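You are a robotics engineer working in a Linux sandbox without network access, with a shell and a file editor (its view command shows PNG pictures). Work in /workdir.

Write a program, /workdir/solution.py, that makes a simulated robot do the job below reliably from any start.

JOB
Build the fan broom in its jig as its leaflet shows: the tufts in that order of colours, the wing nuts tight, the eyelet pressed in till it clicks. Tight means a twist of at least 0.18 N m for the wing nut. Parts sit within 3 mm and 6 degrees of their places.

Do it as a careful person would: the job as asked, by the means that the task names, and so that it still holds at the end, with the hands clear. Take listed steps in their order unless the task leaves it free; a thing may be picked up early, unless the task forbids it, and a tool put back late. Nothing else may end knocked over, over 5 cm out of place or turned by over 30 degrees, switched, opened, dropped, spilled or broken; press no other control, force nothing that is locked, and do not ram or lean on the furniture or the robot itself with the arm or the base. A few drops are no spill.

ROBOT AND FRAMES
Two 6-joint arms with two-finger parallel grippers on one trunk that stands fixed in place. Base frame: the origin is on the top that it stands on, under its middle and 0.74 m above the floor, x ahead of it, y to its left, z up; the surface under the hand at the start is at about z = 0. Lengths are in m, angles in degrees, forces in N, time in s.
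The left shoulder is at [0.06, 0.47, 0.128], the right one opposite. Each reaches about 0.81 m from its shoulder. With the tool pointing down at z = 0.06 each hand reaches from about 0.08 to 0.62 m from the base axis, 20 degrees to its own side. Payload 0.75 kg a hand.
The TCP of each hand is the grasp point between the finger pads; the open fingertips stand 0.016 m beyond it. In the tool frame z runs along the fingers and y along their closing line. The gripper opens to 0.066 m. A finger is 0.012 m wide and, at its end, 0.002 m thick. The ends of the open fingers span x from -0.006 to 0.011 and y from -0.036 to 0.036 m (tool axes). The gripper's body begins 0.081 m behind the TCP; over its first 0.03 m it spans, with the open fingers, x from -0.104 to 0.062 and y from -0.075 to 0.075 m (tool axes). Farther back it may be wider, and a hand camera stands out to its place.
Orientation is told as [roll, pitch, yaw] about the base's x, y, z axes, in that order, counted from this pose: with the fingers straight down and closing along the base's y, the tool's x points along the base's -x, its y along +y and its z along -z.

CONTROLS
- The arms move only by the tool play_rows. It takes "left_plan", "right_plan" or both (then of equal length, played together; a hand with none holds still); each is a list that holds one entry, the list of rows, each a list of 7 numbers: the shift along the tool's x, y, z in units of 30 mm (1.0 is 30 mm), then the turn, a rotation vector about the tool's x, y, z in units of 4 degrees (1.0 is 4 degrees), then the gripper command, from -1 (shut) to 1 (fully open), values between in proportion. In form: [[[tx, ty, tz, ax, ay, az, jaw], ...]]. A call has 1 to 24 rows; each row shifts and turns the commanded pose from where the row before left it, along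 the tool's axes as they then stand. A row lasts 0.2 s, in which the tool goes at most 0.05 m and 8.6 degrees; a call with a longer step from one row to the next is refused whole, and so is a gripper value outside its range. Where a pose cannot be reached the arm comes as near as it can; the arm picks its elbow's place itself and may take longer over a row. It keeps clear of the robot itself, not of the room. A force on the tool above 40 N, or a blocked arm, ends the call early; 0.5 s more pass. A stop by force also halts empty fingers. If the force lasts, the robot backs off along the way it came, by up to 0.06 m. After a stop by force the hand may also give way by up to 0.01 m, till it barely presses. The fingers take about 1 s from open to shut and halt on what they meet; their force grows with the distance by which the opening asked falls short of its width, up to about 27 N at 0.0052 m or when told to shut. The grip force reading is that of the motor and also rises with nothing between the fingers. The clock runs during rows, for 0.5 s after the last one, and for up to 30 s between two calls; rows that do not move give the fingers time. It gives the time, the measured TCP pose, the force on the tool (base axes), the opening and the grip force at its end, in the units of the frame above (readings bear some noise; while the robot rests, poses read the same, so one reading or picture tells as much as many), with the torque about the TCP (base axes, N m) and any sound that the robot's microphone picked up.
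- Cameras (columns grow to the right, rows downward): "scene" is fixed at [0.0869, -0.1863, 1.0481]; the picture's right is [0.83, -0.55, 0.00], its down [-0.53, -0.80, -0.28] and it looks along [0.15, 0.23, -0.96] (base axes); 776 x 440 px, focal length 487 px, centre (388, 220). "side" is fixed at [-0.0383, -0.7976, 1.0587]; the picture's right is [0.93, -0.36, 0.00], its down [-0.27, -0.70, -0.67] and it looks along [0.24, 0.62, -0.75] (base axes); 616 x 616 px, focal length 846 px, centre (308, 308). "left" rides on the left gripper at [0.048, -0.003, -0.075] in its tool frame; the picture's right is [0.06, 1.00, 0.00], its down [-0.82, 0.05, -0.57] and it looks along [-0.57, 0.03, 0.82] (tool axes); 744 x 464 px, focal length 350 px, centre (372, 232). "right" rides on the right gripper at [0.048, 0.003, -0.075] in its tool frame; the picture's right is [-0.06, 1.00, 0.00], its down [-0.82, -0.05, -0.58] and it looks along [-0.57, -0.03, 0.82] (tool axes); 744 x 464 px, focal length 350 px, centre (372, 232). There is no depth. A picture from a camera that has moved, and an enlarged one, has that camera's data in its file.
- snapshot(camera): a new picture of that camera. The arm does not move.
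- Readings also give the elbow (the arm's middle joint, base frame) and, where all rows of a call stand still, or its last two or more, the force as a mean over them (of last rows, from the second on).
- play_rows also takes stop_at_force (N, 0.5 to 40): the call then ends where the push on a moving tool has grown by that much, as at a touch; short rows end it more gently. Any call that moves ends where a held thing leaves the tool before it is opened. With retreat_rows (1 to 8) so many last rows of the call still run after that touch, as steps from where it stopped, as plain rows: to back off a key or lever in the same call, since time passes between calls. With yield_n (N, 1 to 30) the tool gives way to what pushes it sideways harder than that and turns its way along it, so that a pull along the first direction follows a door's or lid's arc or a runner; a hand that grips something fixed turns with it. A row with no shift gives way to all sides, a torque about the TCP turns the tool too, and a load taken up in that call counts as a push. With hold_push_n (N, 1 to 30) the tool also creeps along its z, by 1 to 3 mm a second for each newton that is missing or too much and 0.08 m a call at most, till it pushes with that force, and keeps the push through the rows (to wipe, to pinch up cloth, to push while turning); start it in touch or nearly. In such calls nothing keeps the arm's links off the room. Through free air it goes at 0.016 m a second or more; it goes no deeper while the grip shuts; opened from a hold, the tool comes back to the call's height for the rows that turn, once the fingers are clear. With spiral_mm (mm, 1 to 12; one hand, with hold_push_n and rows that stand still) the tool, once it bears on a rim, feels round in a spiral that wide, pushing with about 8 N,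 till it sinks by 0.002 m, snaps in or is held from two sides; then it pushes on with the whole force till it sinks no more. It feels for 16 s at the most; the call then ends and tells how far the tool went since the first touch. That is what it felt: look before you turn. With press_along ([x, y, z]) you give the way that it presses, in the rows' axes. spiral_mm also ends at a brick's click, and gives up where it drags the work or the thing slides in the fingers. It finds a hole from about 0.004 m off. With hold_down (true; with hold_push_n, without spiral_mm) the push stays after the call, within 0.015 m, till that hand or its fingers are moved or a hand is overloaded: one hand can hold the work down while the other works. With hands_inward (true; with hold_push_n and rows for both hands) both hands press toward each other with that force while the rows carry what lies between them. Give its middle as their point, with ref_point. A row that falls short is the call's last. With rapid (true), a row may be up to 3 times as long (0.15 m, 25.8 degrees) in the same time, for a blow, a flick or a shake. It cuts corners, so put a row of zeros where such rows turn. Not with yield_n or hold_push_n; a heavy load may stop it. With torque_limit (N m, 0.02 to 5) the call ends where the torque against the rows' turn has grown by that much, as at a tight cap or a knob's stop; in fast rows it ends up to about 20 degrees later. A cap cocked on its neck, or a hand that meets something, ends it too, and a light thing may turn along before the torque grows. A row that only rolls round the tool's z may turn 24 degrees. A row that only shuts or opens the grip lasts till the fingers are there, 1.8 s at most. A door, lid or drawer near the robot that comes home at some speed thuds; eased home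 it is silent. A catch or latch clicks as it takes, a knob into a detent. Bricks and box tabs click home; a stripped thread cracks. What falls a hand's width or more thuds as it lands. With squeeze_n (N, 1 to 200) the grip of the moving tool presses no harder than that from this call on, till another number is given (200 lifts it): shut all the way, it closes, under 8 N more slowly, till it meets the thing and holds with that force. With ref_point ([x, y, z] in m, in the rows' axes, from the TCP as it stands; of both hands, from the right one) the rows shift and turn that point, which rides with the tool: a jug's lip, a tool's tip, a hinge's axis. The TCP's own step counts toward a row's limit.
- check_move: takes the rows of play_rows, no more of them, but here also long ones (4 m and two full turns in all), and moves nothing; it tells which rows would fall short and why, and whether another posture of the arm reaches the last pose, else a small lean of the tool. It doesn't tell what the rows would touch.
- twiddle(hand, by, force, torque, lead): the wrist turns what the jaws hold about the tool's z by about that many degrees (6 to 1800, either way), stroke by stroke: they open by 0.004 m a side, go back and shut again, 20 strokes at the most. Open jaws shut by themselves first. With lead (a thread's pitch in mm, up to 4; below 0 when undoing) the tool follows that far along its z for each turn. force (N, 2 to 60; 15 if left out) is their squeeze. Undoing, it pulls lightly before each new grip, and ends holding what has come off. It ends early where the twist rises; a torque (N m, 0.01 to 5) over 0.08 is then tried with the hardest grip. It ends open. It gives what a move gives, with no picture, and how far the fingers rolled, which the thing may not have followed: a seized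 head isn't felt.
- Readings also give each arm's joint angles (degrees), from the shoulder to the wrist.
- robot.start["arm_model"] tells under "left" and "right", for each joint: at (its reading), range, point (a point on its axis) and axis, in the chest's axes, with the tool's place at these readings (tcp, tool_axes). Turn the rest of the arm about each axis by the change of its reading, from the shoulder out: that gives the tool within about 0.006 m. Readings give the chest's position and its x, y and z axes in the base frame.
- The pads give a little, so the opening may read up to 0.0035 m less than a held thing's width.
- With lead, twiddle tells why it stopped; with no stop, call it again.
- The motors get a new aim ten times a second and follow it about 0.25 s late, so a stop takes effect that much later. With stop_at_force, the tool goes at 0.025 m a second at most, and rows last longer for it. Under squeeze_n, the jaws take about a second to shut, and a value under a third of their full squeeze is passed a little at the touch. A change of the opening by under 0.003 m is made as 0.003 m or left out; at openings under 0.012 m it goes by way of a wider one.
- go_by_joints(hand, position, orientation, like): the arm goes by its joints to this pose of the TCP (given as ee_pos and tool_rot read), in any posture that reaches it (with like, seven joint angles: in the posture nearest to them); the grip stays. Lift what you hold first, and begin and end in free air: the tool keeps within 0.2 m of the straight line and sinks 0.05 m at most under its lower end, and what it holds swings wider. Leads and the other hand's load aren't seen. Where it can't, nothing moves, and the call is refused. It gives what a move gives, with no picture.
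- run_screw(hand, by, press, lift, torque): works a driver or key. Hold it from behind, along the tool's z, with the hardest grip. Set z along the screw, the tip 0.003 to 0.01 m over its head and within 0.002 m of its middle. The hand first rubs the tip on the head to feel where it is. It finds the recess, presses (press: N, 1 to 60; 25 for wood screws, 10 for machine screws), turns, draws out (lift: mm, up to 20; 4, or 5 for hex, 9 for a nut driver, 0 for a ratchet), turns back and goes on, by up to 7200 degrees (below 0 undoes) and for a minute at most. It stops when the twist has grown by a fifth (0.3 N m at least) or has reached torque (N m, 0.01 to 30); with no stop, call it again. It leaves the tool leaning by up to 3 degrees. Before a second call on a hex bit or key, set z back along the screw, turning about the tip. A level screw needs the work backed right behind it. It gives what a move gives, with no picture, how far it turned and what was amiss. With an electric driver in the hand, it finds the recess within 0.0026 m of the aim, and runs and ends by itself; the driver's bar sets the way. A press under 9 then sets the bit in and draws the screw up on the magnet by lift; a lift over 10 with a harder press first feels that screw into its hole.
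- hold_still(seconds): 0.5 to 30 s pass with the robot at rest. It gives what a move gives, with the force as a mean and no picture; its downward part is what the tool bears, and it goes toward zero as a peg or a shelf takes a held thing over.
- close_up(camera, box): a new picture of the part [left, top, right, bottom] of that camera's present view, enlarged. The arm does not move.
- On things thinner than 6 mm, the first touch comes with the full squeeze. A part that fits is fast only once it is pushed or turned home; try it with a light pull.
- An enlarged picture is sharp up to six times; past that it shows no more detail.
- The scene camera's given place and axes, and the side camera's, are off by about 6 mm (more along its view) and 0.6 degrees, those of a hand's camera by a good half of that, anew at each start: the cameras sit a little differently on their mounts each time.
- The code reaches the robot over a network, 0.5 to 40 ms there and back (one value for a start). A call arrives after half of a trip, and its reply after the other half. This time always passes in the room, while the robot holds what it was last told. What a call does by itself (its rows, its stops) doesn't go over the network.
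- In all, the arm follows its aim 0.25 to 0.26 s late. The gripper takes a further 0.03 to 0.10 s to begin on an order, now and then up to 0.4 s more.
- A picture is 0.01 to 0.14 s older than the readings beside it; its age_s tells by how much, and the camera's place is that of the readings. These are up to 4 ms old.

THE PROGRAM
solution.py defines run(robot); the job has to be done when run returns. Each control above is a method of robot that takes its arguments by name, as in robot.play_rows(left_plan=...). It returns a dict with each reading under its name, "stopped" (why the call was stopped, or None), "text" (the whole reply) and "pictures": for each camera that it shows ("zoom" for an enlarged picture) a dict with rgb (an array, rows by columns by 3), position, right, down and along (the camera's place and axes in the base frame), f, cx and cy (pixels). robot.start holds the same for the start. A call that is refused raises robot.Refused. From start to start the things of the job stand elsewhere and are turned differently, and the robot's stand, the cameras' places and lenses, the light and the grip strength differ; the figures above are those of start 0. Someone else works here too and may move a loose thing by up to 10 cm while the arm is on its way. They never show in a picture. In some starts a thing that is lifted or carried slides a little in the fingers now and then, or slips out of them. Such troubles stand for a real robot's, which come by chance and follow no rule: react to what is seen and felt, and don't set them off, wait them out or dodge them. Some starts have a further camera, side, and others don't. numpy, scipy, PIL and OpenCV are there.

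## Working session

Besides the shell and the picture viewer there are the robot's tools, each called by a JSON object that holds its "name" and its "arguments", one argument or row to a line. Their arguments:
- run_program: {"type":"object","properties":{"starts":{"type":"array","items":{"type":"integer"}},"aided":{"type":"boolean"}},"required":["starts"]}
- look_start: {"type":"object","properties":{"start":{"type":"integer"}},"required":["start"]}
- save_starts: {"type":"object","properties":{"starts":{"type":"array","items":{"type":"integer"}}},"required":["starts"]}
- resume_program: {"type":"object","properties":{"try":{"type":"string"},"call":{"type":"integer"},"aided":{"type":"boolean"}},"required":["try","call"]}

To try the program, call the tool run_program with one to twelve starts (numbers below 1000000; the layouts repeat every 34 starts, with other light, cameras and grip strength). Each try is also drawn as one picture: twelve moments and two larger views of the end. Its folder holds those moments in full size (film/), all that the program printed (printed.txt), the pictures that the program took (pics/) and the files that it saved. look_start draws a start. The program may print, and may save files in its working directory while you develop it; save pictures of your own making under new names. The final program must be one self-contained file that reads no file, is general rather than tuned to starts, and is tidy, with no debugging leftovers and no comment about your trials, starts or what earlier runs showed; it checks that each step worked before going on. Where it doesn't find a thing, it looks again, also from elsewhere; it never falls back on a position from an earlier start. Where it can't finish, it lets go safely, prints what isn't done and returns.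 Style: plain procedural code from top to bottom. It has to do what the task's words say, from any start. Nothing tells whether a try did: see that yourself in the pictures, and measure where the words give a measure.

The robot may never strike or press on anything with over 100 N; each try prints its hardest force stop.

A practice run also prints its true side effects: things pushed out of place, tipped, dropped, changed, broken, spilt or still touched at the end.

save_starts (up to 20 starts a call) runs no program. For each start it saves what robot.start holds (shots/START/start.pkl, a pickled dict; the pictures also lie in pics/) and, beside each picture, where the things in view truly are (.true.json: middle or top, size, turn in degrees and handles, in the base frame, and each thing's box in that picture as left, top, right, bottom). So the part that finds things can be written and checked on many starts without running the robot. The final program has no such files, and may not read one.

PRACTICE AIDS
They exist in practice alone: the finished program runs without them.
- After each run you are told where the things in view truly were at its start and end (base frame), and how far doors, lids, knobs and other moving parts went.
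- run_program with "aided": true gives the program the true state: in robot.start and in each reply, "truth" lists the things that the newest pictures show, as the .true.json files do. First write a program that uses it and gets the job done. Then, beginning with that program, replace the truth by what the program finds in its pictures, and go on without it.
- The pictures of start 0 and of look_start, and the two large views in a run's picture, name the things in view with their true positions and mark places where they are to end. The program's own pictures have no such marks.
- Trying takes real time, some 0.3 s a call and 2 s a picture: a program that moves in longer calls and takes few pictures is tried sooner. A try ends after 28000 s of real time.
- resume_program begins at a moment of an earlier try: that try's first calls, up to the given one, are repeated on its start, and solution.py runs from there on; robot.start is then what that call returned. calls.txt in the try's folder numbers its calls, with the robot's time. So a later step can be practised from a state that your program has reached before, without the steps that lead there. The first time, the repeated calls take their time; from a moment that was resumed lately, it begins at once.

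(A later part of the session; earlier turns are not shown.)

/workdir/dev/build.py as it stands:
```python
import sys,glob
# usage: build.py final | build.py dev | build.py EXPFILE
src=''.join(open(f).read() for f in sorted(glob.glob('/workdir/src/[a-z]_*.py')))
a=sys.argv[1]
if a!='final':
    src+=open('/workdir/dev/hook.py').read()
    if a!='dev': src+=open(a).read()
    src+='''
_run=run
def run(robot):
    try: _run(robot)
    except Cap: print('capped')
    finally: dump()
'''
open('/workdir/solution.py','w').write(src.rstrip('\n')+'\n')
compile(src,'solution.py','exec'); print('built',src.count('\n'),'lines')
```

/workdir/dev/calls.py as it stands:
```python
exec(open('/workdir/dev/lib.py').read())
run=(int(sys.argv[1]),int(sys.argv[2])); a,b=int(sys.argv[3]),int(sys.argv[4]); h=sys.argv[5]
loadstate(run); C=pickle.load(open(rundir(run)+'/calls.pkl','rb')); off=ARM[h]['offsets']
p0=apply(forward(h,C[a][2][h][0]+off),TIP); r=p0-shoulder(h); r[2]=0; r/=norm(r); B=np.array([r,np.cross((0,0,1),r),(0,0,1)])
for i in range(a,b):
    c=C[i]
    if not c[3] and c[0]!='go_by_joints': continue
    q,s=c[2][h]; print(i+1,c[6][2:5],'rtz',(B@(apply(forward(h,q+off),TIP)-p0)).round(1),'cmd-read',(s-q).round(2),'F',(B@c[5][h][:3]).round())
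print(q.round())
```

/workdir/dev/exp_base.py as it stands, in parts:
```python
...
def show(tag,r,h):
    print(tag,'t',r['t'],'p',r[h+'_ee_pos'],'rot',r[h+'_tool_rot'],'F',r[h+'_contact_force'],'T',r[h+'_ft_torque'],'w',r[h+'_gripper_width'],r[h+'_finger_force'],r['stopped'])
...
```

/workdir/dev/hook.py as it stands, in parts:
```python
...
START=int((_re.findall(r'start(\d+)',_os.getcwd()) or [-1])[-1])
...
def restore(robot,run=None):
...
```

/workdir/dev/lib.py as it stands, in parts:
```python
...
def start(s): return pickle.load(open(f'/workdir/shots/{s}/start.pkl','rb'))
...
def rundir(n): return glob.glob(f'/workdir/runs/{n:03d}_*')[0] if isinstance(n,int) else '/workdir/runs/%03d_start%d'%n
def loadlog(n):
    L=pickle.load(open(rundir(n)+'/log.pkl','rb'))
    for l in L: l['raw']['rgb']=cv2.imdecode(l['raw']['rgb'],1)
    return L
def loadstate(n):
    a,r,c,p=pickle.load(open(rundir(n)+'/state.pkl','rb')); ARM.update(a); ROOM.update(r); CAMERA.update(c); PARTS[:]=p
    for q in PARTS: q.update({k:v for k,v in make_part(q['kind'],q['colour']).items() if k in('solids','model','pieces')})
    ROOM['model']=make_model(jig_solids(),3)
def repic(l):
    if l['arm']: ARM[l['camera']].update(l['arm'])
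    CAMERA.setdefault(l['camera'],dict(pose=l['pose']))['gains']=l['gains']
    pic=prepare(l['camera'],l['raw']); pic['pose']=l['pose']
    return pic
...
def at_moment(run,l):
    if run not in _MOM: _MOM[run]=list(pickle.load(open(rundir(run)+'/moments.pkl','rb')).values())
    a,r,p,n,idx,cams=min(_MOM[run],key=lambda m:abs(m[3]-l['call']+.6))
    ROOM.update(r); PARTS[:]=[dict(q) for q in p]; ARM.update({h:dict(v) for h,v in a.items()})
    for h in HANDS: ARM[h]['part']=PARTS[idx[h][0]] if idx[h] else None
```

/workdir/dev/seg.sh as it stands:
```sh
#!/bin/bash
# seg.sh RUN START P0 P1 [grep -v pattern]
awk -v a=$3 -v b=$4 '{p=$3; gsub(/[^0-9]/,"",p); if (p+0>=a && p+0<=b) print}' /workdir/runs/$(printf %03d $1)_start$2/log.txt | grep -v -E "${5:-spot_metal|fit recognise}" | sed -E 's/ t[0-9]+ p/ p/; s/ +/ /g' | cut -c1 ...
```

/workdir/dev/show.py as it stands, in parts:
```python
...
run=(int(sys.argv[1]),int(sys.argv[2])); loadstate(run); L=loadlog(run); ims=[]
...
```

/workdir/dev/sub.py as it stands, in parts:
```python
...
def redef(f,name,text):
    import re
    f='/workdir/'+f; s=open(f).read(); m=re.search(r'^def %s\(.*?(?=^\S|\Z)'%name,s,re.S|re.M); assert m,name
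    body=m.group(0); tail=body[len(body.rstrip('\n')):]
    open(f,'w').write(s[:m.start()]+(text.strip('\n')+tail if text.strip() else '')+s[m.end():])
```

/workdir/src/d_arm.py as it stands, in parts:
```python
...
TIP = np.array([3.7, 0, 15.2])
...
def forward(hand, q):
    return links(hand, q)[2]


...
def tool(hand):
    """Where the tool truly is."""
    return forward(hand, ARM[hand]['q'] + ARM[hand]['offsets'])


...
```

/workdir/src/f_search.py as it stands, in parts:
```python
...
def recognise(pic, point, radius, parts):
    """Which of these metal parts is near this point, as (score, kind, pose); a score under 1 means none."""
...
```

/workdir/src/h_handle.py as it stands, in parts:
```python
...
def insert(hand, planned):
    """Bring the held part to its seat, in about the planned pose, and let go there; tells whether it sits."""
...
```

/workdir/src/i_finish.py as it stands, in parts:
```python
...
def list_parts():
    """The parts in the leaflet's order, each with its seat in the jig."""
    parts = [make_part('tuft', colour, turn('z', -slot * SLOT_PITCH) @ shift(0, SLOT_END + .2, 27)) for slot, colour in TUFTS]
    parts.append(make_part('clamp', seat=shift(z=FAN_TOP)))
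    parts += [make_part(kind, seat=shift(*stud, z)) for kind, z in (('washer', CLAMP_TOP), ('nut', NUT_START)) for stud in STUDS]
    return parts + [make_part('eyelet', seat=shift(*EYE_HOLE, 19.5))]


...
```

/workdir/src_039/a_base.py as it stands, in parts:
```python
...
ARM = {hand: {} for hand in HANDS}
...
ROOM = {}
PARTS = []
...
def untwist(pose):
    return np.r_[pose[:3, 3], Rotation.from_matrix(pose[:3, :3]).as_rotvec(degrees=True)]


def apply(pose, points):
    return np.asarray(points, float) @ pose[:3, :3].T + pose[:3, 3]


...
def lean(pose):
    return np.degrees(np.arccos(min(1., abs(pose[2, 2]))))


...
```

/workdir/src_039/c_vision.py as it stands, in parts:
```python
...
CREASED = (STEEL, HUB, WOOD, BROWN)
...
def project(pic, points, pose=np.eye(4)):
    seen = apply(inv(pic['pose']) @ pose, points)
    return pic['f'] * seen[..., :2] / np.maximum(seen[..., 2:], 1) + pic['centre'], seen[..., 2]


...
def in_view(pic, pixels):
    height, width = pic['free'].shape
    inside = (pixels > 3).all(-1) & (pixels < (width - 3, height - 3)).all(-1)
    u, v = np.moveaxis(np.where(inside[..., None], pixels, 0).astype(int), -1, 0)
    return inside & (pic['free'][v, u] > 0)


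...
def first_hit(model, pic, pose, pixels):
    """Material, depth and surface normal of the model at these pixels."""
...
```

View /workdir/viz/show.png

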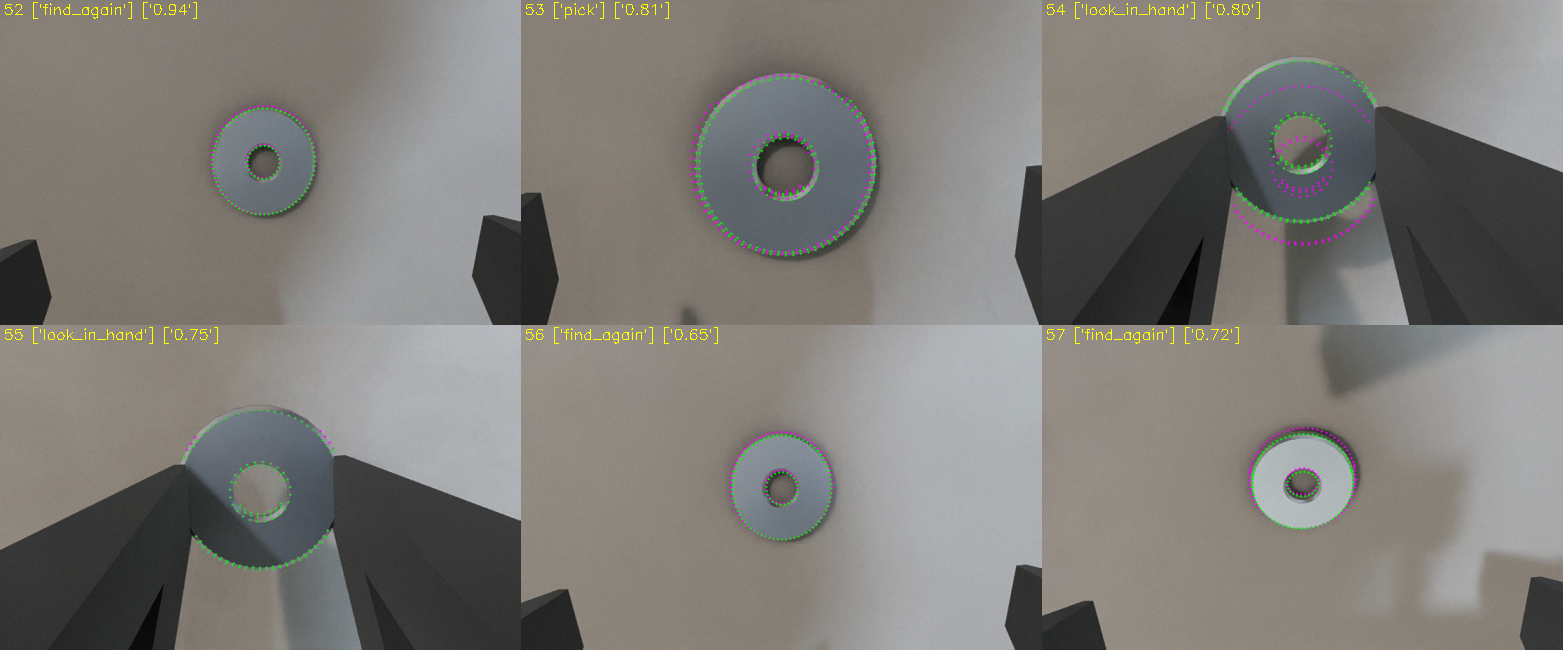

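```bash
cd /workdir; dev/seg.sh 40 2 58 60; dev/seg.sh 40 8 22 27; grep -h "passed\|force" runs/040_start2/printed.txt | head -3; cd dev; n=$(grep -m1 "STOP" ../runs/040_start2/log.txt | sed -E 's/\[([0-9]+).*/\1/'); python3 calls.py 40 2 $((n-8)) $((n+2)) right;  n=$(grep -m1 "STOP" ../runs/040_start8/log.txt | sed -E 's/\[([0-9]+).*/\1/'); python3 calls.py 40 8 $((n-8)) $((n+2)) right
```

```text
[201 p58] find_again ([50, -241, 1], 45, 0)
[201 p58] plan ===== washer ([50, -241, 1], 45, 0) right rest [ 50. -184.] w22/34 lean 15,15 cost 21 cpu 2.7
[203 p59] find_again ([48, -239, 1], 45, 0)
[209 p60] fit pick washer 0.49 85 [ 0.5 -0.7 -2.3 -0.3 -0.6 -0.7]
[216 p60] STOP stopped in row 1 (right hand): the force on the tool passed its limit at 51 N (the readings are from after the ['play', 'jaws', 'pick']
[220 p60] pick TROUBLE the fingers missed the washer
[220 p60] bring TROUBLE the fingers missed the washer
[220 p60] plan ===== washer ([48, -239, 1], 45, 0) right rest [ 50. -244.] w22/34 lean 24,24 cost 24 cpu 2.4
[42 p22] scan right missing []
[42 p22] search True [('tuft', ([379, 279, 7], 15, 0)), ('tuft', ([567, 209, 7], -5, 0)), ('tuft', ([154, 382, 7], -175, 0)), ('tuft', ([472, 139, 7], 85, 0)), ('tuft', (
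[42 p22] plan ===== nut ([201, -223, 7], -87, 90) right rest [ 550. -530.] w36/50 lean 34,45 cost 16 cpu 9.0
[45 p23] find_again ([201, -225, 7], -90, 90) cpu 3.3
[45 p23] pick False width 66.1 cpu 3.3
[45 p23] plan ===== nut ([201, -225, 7], -90, 90) right rest [ 550. -530.] w36/50 lean 34,45 cost 16 cpu 8.9
[47 p24] find_again ([202, -225, 7], -90, 90) cpu 2.9
[53 p25] fit pick nut 0.55 132 [-0.1 -0.5 -0.3 0.9 0. 1.6]
[60 p25] STOP stopped in row 1 (right hand): the force on the tool passed its limit at 50 N (the readings are from after the ['play', 'jaws', 'pick']
[62 p25] look_in_hand TROUBLE the nut slipped out of the fingers
[62 p25] check_hold TROUBLE the nut slipped out of the fingers
[62 p25] pick TROUBLE the nut slipped out of the fingers
[62 p25] bring TROUBLE the nut slipped out of the fingers
210 ['pick', 'bring', 'build'] rtz [-0.5  0.  -0.5] cmd-read [-0.28 -0.07 -0.05  0.05  0.2  -0.05] F [ 1. -0.  0.]
211 ['slide', 'pick', 'bring'] rtz [  5.3   1.2 -17.2] cmd-read [ 0.29 -0.15  0.33  0.08 -0.48  0.25] F [ 1. -1.  3.]
212 ['settle', 'pick', 'bring'] rtz [  5.3   0.9 -18.1] cmd-read [ 0.48  0.42  0.35  0.44 -1.   -0.08] F [-5. -3. 19.]
213 ['settle', 'pick', 'bring'] rtz [  5.3   0.9 -18.1] cmd-read [ 0.5   0.65  0.45  0.47 -0.98 -0.01] F [-1. -4. 19.]
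214 ['settle', 'pick', 'bring'] rtz [  5.4   0.9 -18.1] cmd-read [ 0.5   0.97  0.42  0.45 -0.81 -0.  ] F [-10.  -3.  27.]
215 ['settle', 'pick', 'bring'] rtz [  5.4   0.9 -18.1] cmd-read [ 0.52  1.19  0.19  0.43 -0.72 -0.04] F [-13.  -5.  28.]
216 ['pick', 'bring', 'build'] rtz [  4.5   3.2 -18. ] cmd-read [ 0.23  1.19  0.23  0.2  -1.12 -0.61] F [ 3. -0.  1.]
217 ['jaws', 'pick', 'bring'] rtz [  4.7   2.9 -17.4] cmd-read [ 0.23  1.33  0.26  0.38 -1.17 -0.89] F [ 1. -0. -5.]
218 ['back_off', 'pick', 'bring'] rtz [  4.7   2.9 -17.4] cmd-read [-0.   -0.85 -0.52  0.18 -0.05 -0.28] F [1. 0. 2.]
[ 84. -13. 151.  21.  34. -67.]
54 ['pick', 'bring', 'build'] rtz [ 0.2 -0.2  0.1] cmd-read [-0.2  -0.26  0.12 -0.4  -0.    0.13] F [1. 1. 1.]
55 ['slide', 'pick', 'bring'] rtz [  5.5  -7.7 -14.4] cmd-read [-0.18 -0.03  0.1  -0.47 -0.01  0.12] F [1. 1. 4.]
56 ['settle', 'pick', 'bring'] rtz [  6.1  -7.9 -15.6] cmd-read [-0.63  0.14  0.16 -0.65 -0.47  0.32] F [-5.  3. 13.]
57 ['settle', 'pick', 'bring'] rtz [  6.1  -7.9 -15.7] cmd-read [-0.67  0.12  0.26 -0.63 -0.45  0.09] F [-4.  5. 12.]
58 ['settle', 'pick', 'bring'] rtz [  6.   -7.5 -15.8] cmd-read [-0.92  0.31  0.22 -0.31 -0.51  0.41] F [-5.  6. 17.]
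59 ['settle', 'pick', 'bring'] rtz [  5.9  -7.5 -15.9] cmd-read [-0.85  0.48  0.03 -0.29 -0.58  0.72] F [-8.  3. 20.]
60 ['pick', 'bring', 'build'] rtz [  1.7 -11.6 -16.3] cmd-read [-0.65  0.52 -0.33 -0.62 -1.31  1.05] F [ 2. -1. -2.]
61 ['jaws', 'pick', 'bring'] rtz [  1.3 -11.3 -16.3] cmd-read [-0.69  0.53 -0.26 -0.93 -1.4   1.36] F [-1.  0. -5.]
62 ['slide', 'pick', 'bring'] rtz [  3.1 -10.1   7.1] cmd-read [ 0.01 -0.94 -0.81  0.07  0.31 -0.06] F [-0. -0. -6.]
[ 89.  -3. 143. -56.  50. -53.]
```

```bash
cd /workdir; dev/seg.sh 40 1 29 35 'spot_metal|bring'; dev/seg.sh 40 8 37 42 'spot_metal|bring';  dev/seg.sh 40 14 30 38 'spot_metal|bring'; dev/seg.sh 40 32 31 43 'spot_metal|bring'
```

```text
[73 p29] fit recognise nut 0.89 195 [ 2.1 1.1 -1.1 0. -0.2 9.2]
[73 p29] find_again ([190, -16, 10], 119, 0) cpu 3.3
[73 p29] NUT ([190, -16, 10], 119, 0) [([188, -12, 10], 120.0, 0, [0.0, 0.02])]
[73 p29] plan ===== nut ([346, -173, 7], -161, 90) right rest [170. 44.] w36/42 lean 29,45 cost 29 cpu 5.5
[75 p30] fit recognise nut 0.65 145 [ 0.1 -0.1 -0.2 0.4 0.2 -2. ]
[75 p30] find_again ([346, -173, 7], -162, 90) cpu 6.4
[75 p30] pick False width 66.0 cpu 6.5
[75 p30] plan ===== nut ([346, -173, 7], -162, 90) right rest [170. 44.] w36/42 lean 30,45 cost 26 cpu 4.3
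[77 p31] fit recognise nut 0.67 148 [ 0.1 -0.5 -0.3 0.4 0.1 -2. ]
[77 p31] find_again ([346, -173, 7], -162, 90) cpu 6.3
[79 p32] fit pick nut 0.51 140 [-0.3 0.3 0. 0.3 0.1 0.1]
[89 p32] pick TROUBLE the fingers missed the nut
[89 p32] plan ===== nut ([346, -173, 7], -162, 90) right rest [170. 44.] w36/42 lean 30,45 cost 26 cpu 4.1
[91 p33] fit recognise nut 0.69 129 [ 0.3 0.3 -0.1 -0.1 0.3 -1.2]
[91 p33] find_again ([338, -177, 6], -151, 65) cpu 6.3
[91 p33] pick False width 65.8 cpu 6.3
[91 p33] plan ===== nut ([338, -177, 6], -151, 65) right rest [110. 104.] w10/16 lean 39,56 cost 35 cpu 5.0
[94 p34] fit recognise nut 0.95 120 [ 0.1 -0.1 -0.3 0.1 -0.3 -1. ]
[94 p34] find_again ([338, -179, 6], -151, 65) cpu 6.4
[104 p35] fit pick nut 0.92 187 [ 0. 0. -0.1 0.2 -0.6 0.1]
[114 p35] pick TROUBLE the fingers missed the nut
[114 p35] plan ===== nut ([338, -179, 6], -151, 65) right rest [ 90. -76.] w10/16 lean 41,59 cost 36 cpu 5.2
[115 p37] fit recognise nut 0.82 159 [ 0.2 0.1 -0. 0.1 0.5 -2.6]
[115 p37] find_again ([69, -107, 7], 177, 90) cpu 3.3
[115 p37] pick False width 66.1 cpu 3.4
[115 p37] plan ===== nut ([69, -107, 7], 177, 90) right rest [ 110. -190.] w36/50 lean 14,55 cost 23 cpu 5.1
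[117 p38] fit recognise nut 0.49 60 [-0.2 0.1 0.9 -0.7 -1.9 -2.2]
[117 p38] find_again ([68, -108, 7], 178, 90) cpu 2.9
[117 p38] pick False width 66.1 cpu 2.9
[117 p38] plan ===== nut ([68, -108, 7], 178, 90) right rest [ 50. -170.] w36/50 lean 14,55 cost 23 cpu 6.0
[119 p39] fit recognise nut 0.54 74 [-0.4 0.1 1.1 -1.1 -2. -2.8]
[119 p39] find_again ([68, -108, 7], 177, 90) cpu 3.0
[121 p40] fit pick nut 0.54 104 [ 0.2 -0.2 -1. 0.3 -1.2 0.2]
[131 p40] pick TROUBLE the fingers missed the nut
[131 p40] plan ===== nut ([68, -108, 7], 177, 90) right rest [ 50. -170.] w36/50 lean 14,55 cost 23 cpu 5.3
[133 p41] fit recognise nut 0.26 40 [ 0.5 -0.2 1.5 0.4 -0.3 -1.9]
[133 p41] find_again TROUBLE the nut was not where it had been seen
[133 p41] pick TROUBLE the nut was not where it had been seen
[55 p30] fit recognise nut 0.87 166 [-0.2 -0.1 -1. 0.3 -0. -3.8]
[55 p30] find_again ([338, -228, 7], 136, 90) cpu 5.9
[55 p30] pick False width 65.9 cpu 6.0
[55 p30] NUT ([338, -228, 7], 136, 90) [([341, -227, 7], 136.0, 90, [0.0, 0.014])]
[55 p30] plan ===== nut ([290, -468, 7], 92, 90) right rest [ 530. -466.] w36/50 lean 34,45 cost 16 cpu 5.9
[57 p31] fit recognise nut 0.35 72 [-1.5 0.1 -1.3 0.5 0.9 -3.1]
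[57 p31] find_again TROUBLE the nut was not where it had been seen
[57 p31] pick TROUBLE the nut was not where it had been seen
[61 p34] scan right missing ['nut'] cpu 6.0
[64 p36] fit recognise nut 0.89 170 [ 0.3 0.5 0.3 -0.5 0.5 -3.6]
[64 p36] scan right missing [] cpu 3.5
[64 p36] search True [('nut', ([204, -490, 6], 86, 65))] cpu 10.0
[64 p36] plan ===== nut ([204, -490, 6], 86, 65) right rest [ 530. -446.] w36/50 lean 39,55 cost 25 cpu 2.9
[66 p37] fit recognise nut 0.90 130 [-0.2 0. -0.6 -0.1 0.8 -3.5]
[66 p37] find_again ([203, -490, 6], 86, 65) cpu 3.3
[68 p38] fit pick nut 0.97 159 [-0.3 0. -1.1 -0.1 0.5 0. ]
[78 p38] pick TROUBLE the fingers missed the nut
[78 p38] plan ===== nut ([203, -490, 6], 86, 65) right rest [ 530. -446.] w36/50 lean 40,55 cost 25 cpu 2.9
[51 p31] scan side missing [] cpu 4.7
[51 p31] search True [('tuft', ([414, 144, 7], -25, 0)), ('tuft', ([297, 129, 7], 100, 0)), ('tuft', ([104, -93, 7], -170, 0)), ('tuft', ([99, 282, 7], -30, 0)), ('tuft',
[51 p31] plan ===== nut ([158, -283, 7], 164, 90) right rest [ 530. -535.] w36/50 lean 34,45 cost 17 cpu 5.0
[53 p32] fit recognise nut 0.45 80 [-0.1 0.4 0.1 0.3 2.3 -1.7]
[53 p32] find_again ([158, -283, 7], 168, 90) cpu 3.2
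[56 p33] fit pick nut 0.41 100 [ 0.2 -0.5 -0.2 0.5 0.8 -0.6]
[66 p33] pick TROUBLE the fingers missed the nut
[66 p33] plan ===== nut ([158, -283, 7], 168, 90) right rest [ 530. -535.] w36/50 lean 34,45 cost 17 cpu 4.5
[68 p34] fit recognise nut 0.89 155 [ 0. 0.4 0.7 0. -0.2 -1.9]
[68 p34] find_again ([174, -289, 6], 148, 65) cpu 3.1
[68 p34] pick False width 65.6 cpu 3.1
[68 p34] plan ===== nut ([174, -289, 6], 148, 65) right rest [ 530. -535.] w10/16 lean 39,56 cost 30 cpu 5.8
[70 p35] fit recognise nut 0.97 128 [ 0.1 0.4 0.4 -0.2 -0.3 -1.8]
[70 p35] find_again ([174, -289, 6], 148, 65) cpu 3.1
[74 p36] fit pick nut 0.92 179 [-0.2 -0. 0.7 -0.2 -0.4 0.1]
[84 p36] pick TROUBLE the fingers missed the nut
[84 p36] plan ===== nut ([174, -289, 6], 148, 65) right rest [ 530. -535.] w10/16 lean 39,56 cost 31 cpu 5.7
[86 p37] fit recognise nut 0.88 164 [ 0.1 0.4 0.4 0.5 -0.1 -0.8]
[86 p37] find_again ([168, -292, 7], 159, 90) cpu 3.3
[86 p37] pick False width 66.0 cpu 3.3
[86 p37] plan ===== nut ([168, -292, 7], 159, 90) right rest [ 530. -535.] w36/50 lean 34,45 cost 17 cpu 4.4
[88 p38] fit recognise nut 0.93 165 [ 0.3 0.4 0.6 0.4 -0.1 -0.8]
[88 p38] find_again ([168, -292, 7], 159, 90) cpu 2.8
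[92 p39] fit pick nut 0.90 217 [-0. -0.1 0.3 0.5 0.2 0. ]
[100 p39] STOP stopped in row 3 (right hand): the held thing left the tool; the commanded pose is now the measured one ['play', 'glide', 'slide']
[101 p39] look_in_hand TROUBLE the nut slipped out of the fingers
[101 p39] check_hold TROUBLE the nut slipped out of the fingers
[101 p39] pick TROUBLE the nut slipped out of the fingers
[101 p39] NUT ([168, -292, 7], 159, 90) [([158, -288, 6], 160.0, 115, [-0.005, 0.017])]
[102 p39] plan ===== nut ([179, 53, 7], 13, 90) right rest [ 530. -455.] w10/16 lean 36,46 cost 26 cpu 4.0
[104 p40] fit recognise nut 0.88 171 [-0.4 -3.9 2.6 0.1 0.3 -4.2]
[104 p40] find_again ([176, 52, 7], 16, 90) cpu 6.0
[104 p40] pick False width 66.0 cpu 6.1
[104 p40] plan ===== nut ([176, 52, 7], 16, 90) right rest [ 530. -455.] w10/16 lean 30,46 cost 24 cpu 3.7
[106 p41] fit recognise nut 0.90 156 [ 0.2 -3. 2.2 0.1 0. -4.4]
[106 p41] find_again ([177, 51, 7], 16, 90) cpu 5.6
[108 p42] fit pick nut 0.86 148 [-0.1 -0.4 2.7 0.1 0.3 0. ]
[116 p42] look_in_hand TROUBLE the nut slipped out of the fingers
[116 p42] check_hold TROUBLE the nut slipped out of the fingers
[116 p42] pick TROUBLE the nut slipped out of the fingers
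```

```bash
cd /workdir/dev; python3 - <<'EOF'
import subprocess,cv2,numpy as np
ims=[]
for st,idx in ((1,(30,31,34)),(8,(38,39,40)),(14,(30,37,38)),(32,(32,35,41))):
    subprocess.run(['python3','show.py','40',str(st),*map(str,idx)],env=dict(__import__('os').environ,S='.62'))
    ims.append(cv2.imread('/workdir/viz/show.png'))
w=max(i.shape[1] for i in ims)
cv2.imwrite('/workdir/viz/show.png',np.vstack([np.pad(i,((0,0),(0,w-i.shape[1]),(0,0))) for i in ims]))
EOF
```

```text
(no output)
```

View /workdir/viz/show.png

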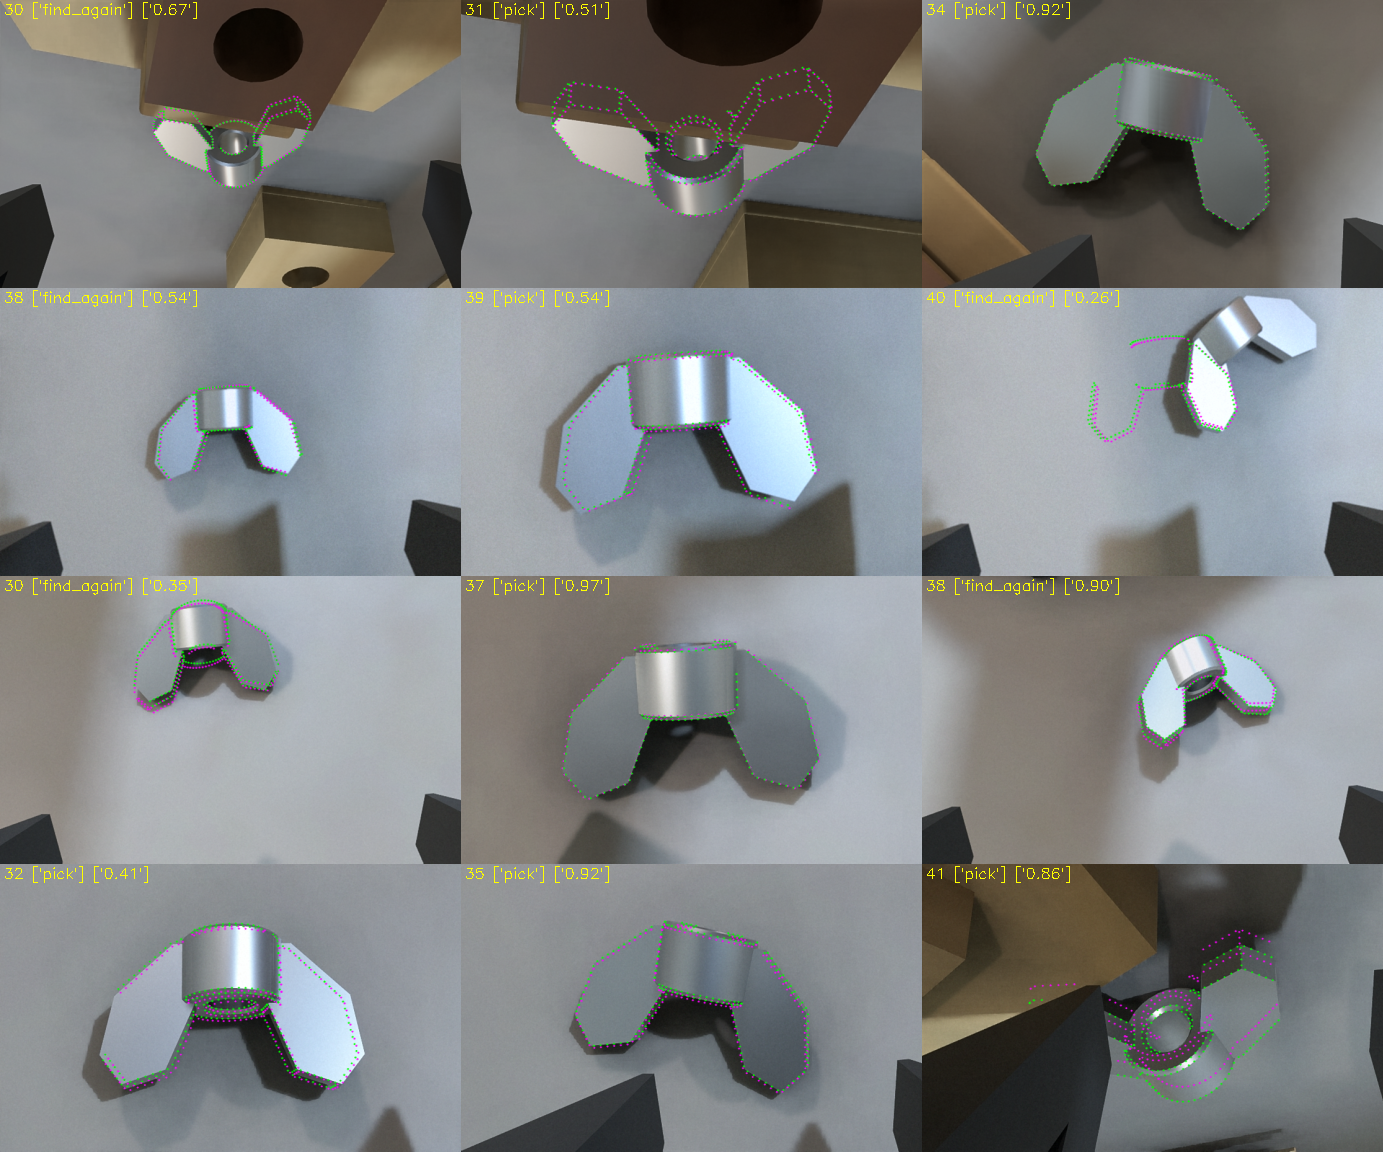

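```bash
cd /workdir; dev/py <<'EOF'
for st,n in ((14,78),(1,114),(32,84),(1,89),(32,101),(32,116)):
    run=(40,st); loadstate(run); M=list(pickle.load(open(rundir(run)+'/moments.pkl','rb')).values()); C=pickle.load(open(rundir(run)+'/calls.pkl','rb'))
    L=pickle.load(open(rundir(run)+'/log.pkl','rb')); l=[l for l in L if l['call']<n and l['fits'] and l['fits'][-1]['who'][1]=='pick'][-1]; P=l['fits'][-1]['pose']; h=l['camera']
    print('==',st,n,'lean',round(lean(P)),'z',apply(P,(0,0,10)).round(1))
    for m in M:
        if l['call']+1<m[3]<=n-2:
            a=m[0][h]; T=forward(h,a['q']+a['offsets']); c=C[m[3]-1]
            tips=apply(T,[(-1.26,s*a['width']/2,15.2) for s in(1,-1)]+[(8.75,s*a['width']/2,15.2) for s in(1,-1)])
            print(m[3],c[6][1:3],'w %.1f'%a['width'],'tip in nut',apply(inv(P)@T,TIP).round(1),'low z',np.sort(tips[:,2])[:2].round(1),'F',np.round(c[5][h][:3]))
EOF
```

```text
== 14 78 lean 65 z [ 203.  -489.5    4.8]
70 ['glide', 'slide'] w 50.0 tip in nut [ 0.1  1.9 17. ] low z [0.3 0.3] F [4. 1. 7.]
71 ['glide', 'settle'] w 49.7 tip in nut [ 0.1  1.7 17.1] low z [0.1 0.1] F [10.  1. 16.]
72 ['glide', 'settle'] w 49.7 tip in nut [ 0.1  1.7 17.1] low z [0.1 0.1] F [ 8. -1. 19.]
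73 ['glide', 'settle'] w 49.7 tip in nut [ 0.1  1.7 17.1] low z [0.1 0.1] F [ 8. -1. 18.]
74 ['glide', 'settle'] w 49.7 tip in nut [ 0.1  1.6 17.1] low z [-0.  0.] F [11. -1. 21.]
75 ['jaws', 'pick'] w 9.2 tip in nut [ 2.6  0.6 14.9] low z [0.  0.1] F [ 6.  3. 20.]
76 ['jaws', 'back_off'] w 47.3 tip in nut [-14.    0.4  13.9] low z [-0.1  0.6] F [  3. -16.  21.]
== 1 114 lean 65 z [ 337.9 -178.7    5.8]
106 ['glide', 'slide'] w 15.5 tip in nut [14.2  8.8 18.2] low z [6.7 7. ] F [-6.  3. 15.]
107 ['glide', 'settle'] w 15.2 tip in nut [13.9  8.7 18.2] low z [6.5 6.9] F [-9.  1. 20.]
108 ['glide', 'settle'] w 15.2 tip in nut [13.8  8.6 18.2] low z [6.5 6.9] F [-9.  2. 18.]
109 ['glide', 'settle'] w 15.2 tip in nut [13.7  8.5 18.3] low z [6.4 6.8] F [-9. -1. 21.]
110 ['glide', 'settle'] w 15.2 tip in nut [13.7  8.5 18.4] low z [6.3 6.7] F [-10.  -1.  22.]
111 ['jaws', 'pick'] w 0.0 tip in nut [12.4  2.4 18.2] low z [1.1 1.1] F [-6. -1. 12.]
112 ['jaws', 'back_off'] w 14.0 tip in nut [15.5  2.1 16.1] low z [1.6 1.7] F [-10.  -5.  18.]
== 32 84 lean 65 z [ 173.6 -289.4    6.6]
76 ['glide', 'slide'] w 16.6 tip in nut [13.1  2.3 16.2] low z [2.7 2.8] F [1. 1. 3.]
77 ['glide', 'settle'] w 16.6 tip in nut [12.8  0.9 15.8] low z [1.6 1.7] F [ 2.  4. 10.]
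78 ['glide', 'settle'] w 16.6 tip in nut [12.8  0.9 15.8] low z [1.6 1.7] F [ 0.  3. 11.]
79 ['glide', 'settle'] w 16.6 tip in nut [12.8  0.8 15.9] low z [1.5 1.6] F [ 2.  6. 14.]
80 ['glide', 'settle'] w 16.6 tip in nut [12.8  0.9 15.8] low z [1.6 1.7] F [ 5.  9. 13.]
81 ['jaws', 'pick'] w 0.0 tip in nut [19.8 -0.2 13.9] low z [1.4 1.4] F [-2. 10. 12.]
82 ['jaws', 'back_off'] w 15.6 tip in nut [11.6  0.8 15.7] low z [1.6 1.8] F [ 3.  5. 10.]
== 1 89 lean 90 z [ 346.  -172.3    7. ]
81 ['glide', 'slide'] w 41.5 tip in nut [-2.   7.3 19.9] low z [11.4 12.5] F [ 0.  5. 18.]
82 ['glide', 'settle'] w 41.3 tip in nut [-2.1  7.2 19.9] low z [11.2 12.5] F [-3.  4. 22.]
83 ['glide', 'settle'] w 41.3 tip in nut [-2.1  7.2 19.9] low z [11.2 12.5] F [-3.  4. 24.]
84 ['glide', 'settle'] w 41.3 tip in nut [-2.1  7.1 19.9] low z [11.1 12.4] F [-4.  2. 27.]
85 ['glide', 'settle'] w 41.3 tip in nut [-2.1  7.1 19.9] low z [11.1 12.4] F [-4.  2. 28.]
86 ['jaws', 'pick'] w 8.8 tip in nut [-7.3  4.7 14.7] low z [9.2 9.4] F [ 3.  4. 23.]
87 ['jaws', 'back_off'] w 39.5 tip in nut [ 3.9 -1.5 11.5] low z [3. 3.] F [-10.  -5.  22.]
== 32 101 lean 90 z [ 168.4 -291.9    7.3]
94 ['glide', 'slide'] w 50.0 tip in nut [ 0.2 -1.5 16.4] low z [3.  3.1] F [0. 2. 4.]
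95 ['glide', 'settle'] w 50.0 tip in nut [ 0.7 -3.  15.6] low z [1.4 1.6] F [ 2.  5. 10.]
96 ['glide', 'settle'] w 49.8 tip in nut [ 0.7 -3.  15.6] low z [1.4 1.5] F [ 1.  6. 11.]
97 ['glide', 'settle'] w 49.8 tip in nut [ 0.7 -3.  15.6] low z [1.4 1.5] F [ 4.  7. 16.]
98 ['glide', 'settle'] w 49.8 tip in nut [ 0.7 -3.  15.6] low z [1.4 1.5] F [ 3.  8. 18.]
99 ['jaws', 'pick'] w 33.8 tip in nut [-0.8 -3.4 15. ] low z [1.4 1.6] F [ 2.  3. 16.]
== 32 116 lean 90 z [176.6  50.9   9.7]
110 ['glide', 'slide'] w 16.0 tip in nut [-12.7   0.1  13.9] low z [7.3 7.3] F [-2. -7.  4.]
111 ['glide', 'settle'] w 16.0 tip in nut [-12.3  -1.7  11.7] low z [5.5 5.5] F [-3. -7.  5.]
112 ['glide', 'settle'] w 16.0 tip in nut [-12.   -2.   11.1] low z [5.1 5.2] F [0. 2. 6.]
113 ['glide', 'settle'] w 16.0 tip in nut [-12.1  -2.2  11.1] low z [4.9 5. ] F [0. 3. 4.]
114 ['glide', 'settle'] w 16.0 tip in nut [-12.   -2.1  11. ] low z [5. 5.] F [1. 4. 9.]
```

```bash
cd /workdir; for s in 1 8 21 29; do grep -E "scan|search" runs/040_start$s/log.txt | head -4 | cut -c1-100; done; dev/py <<'EOF'
import cProfile,pstats
run=(40,8); loadstate(run); L=loadlog(run); l=L[38]; at_moment(run,l); pic=repic(l)
part=[p for p in PARTS if p['kind']=='nut'][0]
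print(len(part['model']['points']),len(part['model']['planes']),len(np.unique(part['model']['points'].round(2),axis=0)))
cProfile.run("o=recognise(pic,np.array([68,-108,7.]),16,[part])","/tmp/prof"); pstats.Stats('/tmp/prof').sort_stats('tottime').print_stats(6)
EOF
python3 -c "
import numpy as np; np.show_config()" | grep -i -E "name|threads" | head; env | grep -i thread
```

```text
[44 t53 p23] scan scene missing [] cpu 32.9
[44 t53 p23] search True [('tuft', ([394, 320, 7], -5, 0)), ('tuft', ([524, 413, 7], -45, 0)), ('tuf
[119 t267 p38] scan right missing [] cpu 2.9
[119 t267 p38] search True [('nut', ([38, -109, 7], -168, 90))] cpu 3.4
[39 t61 p20] scan scene missing ['clamp'] cpu 33.7
[40 t61 p21] scan side missing ['clamp'] cpu 4.7
[42 t102 p22] scan right missing []
[42 t102 p22] search True [('tuft', ([379, 279, 7], 15, 0)), ('tuft', ([567, 209, 7], -5, 0)), ('tuf
[48 t60 p29] scan scene missing [] cpu 159.3
[48 t60 p29] search True [('tuft', ([164, -34, 7], 15, 0)), ('tuft', ([567, 206, 7], 5, 0)), ('tuft'
[51 t61 p31] scan scene missing ['tuft', 'tuft', 'tuft', 'tuft'] cpu 140.9
[52 t61 p32] scan side missing ['tuft', 'tuft'] cpu 6.7
[54 t212 p33] scan left missing ['tuft', 'tuft']
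[56 t216 p34] scan left missing ['tuft']
1796 258 1172
Mon Dec 28 22:42:04 2026    /tmp/prof

         157249 function calls in 2.788 seconds

   Ordered by: internal time
   List reduced from 232 to 6 due to restriction <6>

   ncalls  tottime  percall  cumtime  percall filename:lineno(function)
     1366    0.996    0.001    0.996    0.001 {method 'reduceat' of 'numpy.ufunc' objects}
      668    0.829    0.001    2.119    0.003 /workdir/src/c_vision.py:62(first_hit)
    26980    0.200    0.000    0.200    0.000 /workdir/src/f_search.py:85(<genexpr>)
      162    0.108    0.001    0.308    0.002 {built-in method builtins.sum}
     3796    0.099    0.000    0.099    0.000 {method 'reduce' of 'numpy.ufunc' objects}
      167    0.067    0.000    2.326    0.014 /workdir/src/c_vision.py:83(outline)


      "name": "gcc",
      "name": "cython",
      "name": "gcc",
      "name": "scipy-openblas",
      "openblas configuration": "OpenBLAS 0.3.30  USE64BITINT DYNAMIC_ARCH NO_AFFINITY Haswell MAX_THREADS=64",
      "name": "scipy-openblas",
      "openblas configuration": "OpenBLAS 0.3.30  USE64BITINT DYNAMIC_ARCH NO_AFFINITY Haswell MAX_THREADS=64",
numpy/__config__.py:155: UserWarning: Install `pyyaml` for better output
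  warnings.warn("Install `pyyaml` for better output", stacklevel=1)
```

```bash
cd /workdir; dev/py <<'EOF'
run=(40,8); loadstate(run); L=loadlog(run); l=L[38]; at_moment(run,l); pic=repic(l)
part=[p for p in PARTS if p['kind']=='nut'][0]; pose=l['fits'][0]['pose']
def fh2(model, pic, pose, pixels):
    camera, planes = inv(pose) @ pic['pose'], model['planes']
    rays = np.float32(camera[:3, :3] @ np.c_[(pixels - pic['centre']) / pic['f'], np.ones(len(pixels))].T)
    height = np.float32(planes @ camera[:, 3] + 1e-6)
    nearness = (planes[:, :3] / -height[:, None]) @ rays
    hits = np.zeros((len(model['firsts']) + 1, len(pixels)), np.float32)
    for k, (solid, front) in enumerate(zip(np.split(nearness, model['firsts'][1:]), np.split(height > 0, model['firsts'][1:]))):
        if front.any():
            enter = solid[front].min(0)
            hits[k + 1] = enter * (enter > solid[~front].max(0, initial=0))
    nearest = hits.max(0)
    material = np.r_[model['backdrop'], model['materials']][hits.argmax(0)]
    face = planes[(nearness == nearest).argmax(0), :3]
    return material, 1 / np.maximum(nearest, 1e-9), face * np.isin(material, CREASED)[:, None]
def fh3(model, pic, pose, pixels):
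    camera, planes = inv(pose) @ pic['pose'], model['planes']
    rays = np.float32(camera[:3, :3] @ np.c_[(pixels - pic['centre']) / pic['f'], np.ones(len(pixels))].T)
    height = np.float32(planes @ camera[:, 3] + 1e-6)
    nearness = (planes[:, :3] / -height[:, None]) @ rays
    nearest, material, face = np.zeros(len(pixels),np.float32), np.full(len(pixels), model['backdrop']), np.zeros((len(pixels), 3))
    for first, last, stuff in zip(model['firsts'], [*model['firsts'][1:], len(planes)], model['materials']):
        front = first + np.flatnonzero(height[first:last] > 0); back=first + np.flatnonzero(height[first:last] <= 0)
        if len(front):
            enter = nearness[front].min(0)
            hit = np.flatnonzero((enter > nearest) & (enter > nearness[back].max(0,initial=0)))
            nearest[hit], material[hit] = enter[hit], stuff
            face[hit] = planes[front[nearness[front][:, hit].argmin(0)], :3] * (stuff in CREASED)
    return material, 1 / np.maximum(nearest, 1e-9), face
for name,model,P in (('nut',part['model'],pose),('jig',ROOM['model'],ROOM['jig'])):
    if name=='jig': pic=repic(L[5])
    px=project(pic,model['points'],P)[0]; px=px[in_view(pic,px)]+.05
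    for n in (len(px),200):
      r=[]
      for f in (first_hit,fh2,fh3):
        t=time.process_time()
        for k in range(20): o=f(model,pic,P,px[:n])
        r.append(o); print(name,n,f.__name__,'%.2f ms'%((time.process_time()-t)*50),(o[0]==r[0][0]).mean(),(norm(o[2]-r[0][2],axis=1)<.01).mean())
EOF
```

```text
nut 1796 first_hit 6.17 ms 1.0 1.0
nut 1796 fh2 1.43 ms 1.0 1.0
nut 1796 fh3 1.48 ms 1.0 1.0
nut 200 first_hit 0.72 ms 1.0 1.0
nut 200 fh2 0.55 ms 1.0 1.0
nut 200 fh3 0.86 ms 1.0 1.0
jig 3838 first_hit 31.36 ms 1.0 1.0
jig 3838 fh2 6.21 ms 1.0 1.0
jig 3838 fh3 3.93 ms 1.0 0.8658155289213132
jig 200 first_hit 1.40 ms 1.0 1.0
jig 200 fh2 1.15 ms 1.0 1.0
jig 200 fh3 1.98 ms 1.0 1.0
```

```bash
cd /workdir; cat > /tmp/e1.py <<'EOF'
import sys; sys.path.insert(0,'/workdir/dev')
from sub import sub, redef
redef('c_vision','first_hit','''def first_hit(model, pic, pose, pixels):
    """Material, depth and surface normal of the model at these pixels."""
    camera, planes, breaks = inv(pose) @ pic['pose'], model['planes'], model['firsts'][1:]
    rays = np.float32(camera[:3, :3] @ np.c_[(pixels - pic['centre']) / pic['f'], np.ones(len(pixels))].T)
    heights = np.float32(planes @ camera[:, 3] + 1e-6)
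    nearness = (planes[:, :3] / -heights[:, None]) @ rays
    hits = np.zeros((len(breaks) + 2, len(pixels)), np.float32)
    for hit, solid, front in zip(hits[1:], np.split(nearness, breaks), np.split(heights > 0, breaks)):
        if front.any():
            enter = solid[front].min(0)
            hit[:] = enter * (enter > solid[~front].max(0, initial=0))
    nearest, material = hits.max(0), np.r_[model['backdrop'], model['materials']][hits.argmax(0)]
    face = planes[(nearness == nearest).argmax(0), :3]
    return material, 1 / np.maximum(nearest, 1e-9), face * np.isin(material, CREASED)[:, None]
''')
EOF
cat dev/sub.py; python3 /tmp/e1.py; cat > exp/r1.py <<'EOF'
def run(robot):
    PARTS[:]=list_parts(); restore(robot,40)
    hand='right'; C=_pk.load(open('/workdir/runs/040_start%d/calls.pkl'%START,'rb')); n=len(CALLS)
    goal=forward(hand,C[n][2][hand][1]); step=untwist(inv(ARM[hand]['sent'])@goal)
    rows=[[*map(float,step[:3]/30/4),*map(float,step[3:]/16),1.]]*4
    print(step, ARM[hand]['q'], apply(tool(hand),TIP))
    print(robot.check_move(right_plan=[rows])['text'][:900])
    r=robot.play_rows(right_plan=[rows]); print(r['text'][:500]); print({k:v for k,v in r.items() if k not in('pictures','text','truth') and not k.startswith('left')})
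    print([ (j['range']) for j in START0['arm_model']['right']['joints']] if 0 else '')
EOF
python3 dev/build.py exp/r1.py; sed -n 64,68p runs/040_start29/calls.txt; dev/py <<'EOF'
print(str(start(0)['arm_model']['right'])[:1200])
EOF
```

```text
def sub(f,a,b,n=1):
    f='/workdir/'+f; s=open(f).read(); assert s.count(a)>=1,(f,a); open(f,'w').write(s.replace(a,b) if n==0 else s.replace(a,b,n))
def redef(f,name,text):
    import re
    f='/workdir/'+f; s=open(f).read(); m=re.search(r'^def %s\(.*?(?=^\S|\Z)'%name,s,re.S|re.M); assert m,name
    body=m.group(0); tail=body[len(body.rstrip('\n')):]
    open(f,'w').write(s[:m.start()]+(text.strip('\n')+tail if text.strip() else '')+s[m.end():])
built 2072 lines
64 240.0 s close_up
65 248.2 s play_rows
66 248.2 s close_up
67 252.9 s play_rows
68 253.6 s play_rows
{'at': [53.58, 25.41, 0.0, 54.93, 0.04, 100.61, 53.39], 'range': [[-175.0, 175.0], [-104.0, 70.0], [0.0, 0.0], [2.0, 178.0], [-175.0, 175.0], [-105.0, 126.0], [-175.0, 175.0]], 'point': [[0.06, -0.47, -0.048], [0.06, -0.47, 0.0], [0.06, -0.47, 0.0], [0.1684, -0.3232, 0.2455], [0.2854, -0.1645, 0.2791], [0.344, -0.0852, 0.2958], [0.3429, -0.0865, 0.1911]], 'axis': [[0.0, 0.0, 1.0], [-0.8046, 0.5938, 0.0], [0.0, 0.0, 0.0], [-0.8046, 0.5938, 0.0], [0.5853, 0.7932, 0.1679], [-0.8047, 0.5936, 0.0008], [-0.0104, -0.0128, -0.9999]], 'slides': [False, False, False, False, False, False, False], 'tcp': [0.342, -0.0877, 0.0961], 'tool_axes': [[-1.0, -0.0025, 0.0096], [-0.0026, 0.9999, -0.0128], [-0.0096, -0.0128, -0.9999]]}Traceback (most recent call last):
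  File "/tmp/e1.py", line 3, in <module>
    redef('c_vision','first_hit','''def first_hit(model, pic, pose, pixels):
    ~~~~~^^^^^^^^^^^^^^^^^^^^^^^^^^^^^^^^^^^^^^^^^^^^^^^^^^^^^^^^^^^^^^^^^^^
        """Material, depth and surface normal of the model at these pixels."""
        ^^^^^^^^^^^^^^^^^^^^^^^^^^^^^^^^^^^^^^^^^^^^^^^^^^^^^^^^^^^^^^^^^^^^^^
    ...<11 lines>...
        return material, 1 / np.maximum(nearest, 1e-9), face * np.isin(material, CREASED)[:, None]
        ^^^^^^^^^^^^^^^^^^^^^^^^^^^^^^^^^^^^^^^^^^^^^^^^^^^^^^^^^^^^^^^^^^^^^^^^^^^^^^^^^^^^^^^^^^
    ''')
    ^^^^
  File "/workdir/dev/sub.py", line 5, in redef
    f='/workdir/'+f; s=open(f).read(); m=re.search(r'^def %s\(.*?(?=^\S|\Z)'%name,s,re.S|re.M); assert m,name
                       ~~~~^^^
FileNotFoundError: [Errno 2] No such file or directory: '/workdir/c_vision'
```

```bash
cd /workdir; cat >> dev/sub.py <<'EOF'
_sub,_redef=sub,redef
def _p(f): return f if '/' in f else 'src/%s.py'%f
def sub(f,a,b,n=1): _sub(_p(f),a,b,n)
def redef(f,name,text): _redef(_p(f),name,text)
EOF
python3 /tmp/e1.py; python3 dev/build.py exp/r1.py
```

```text
built 2072 lines
```

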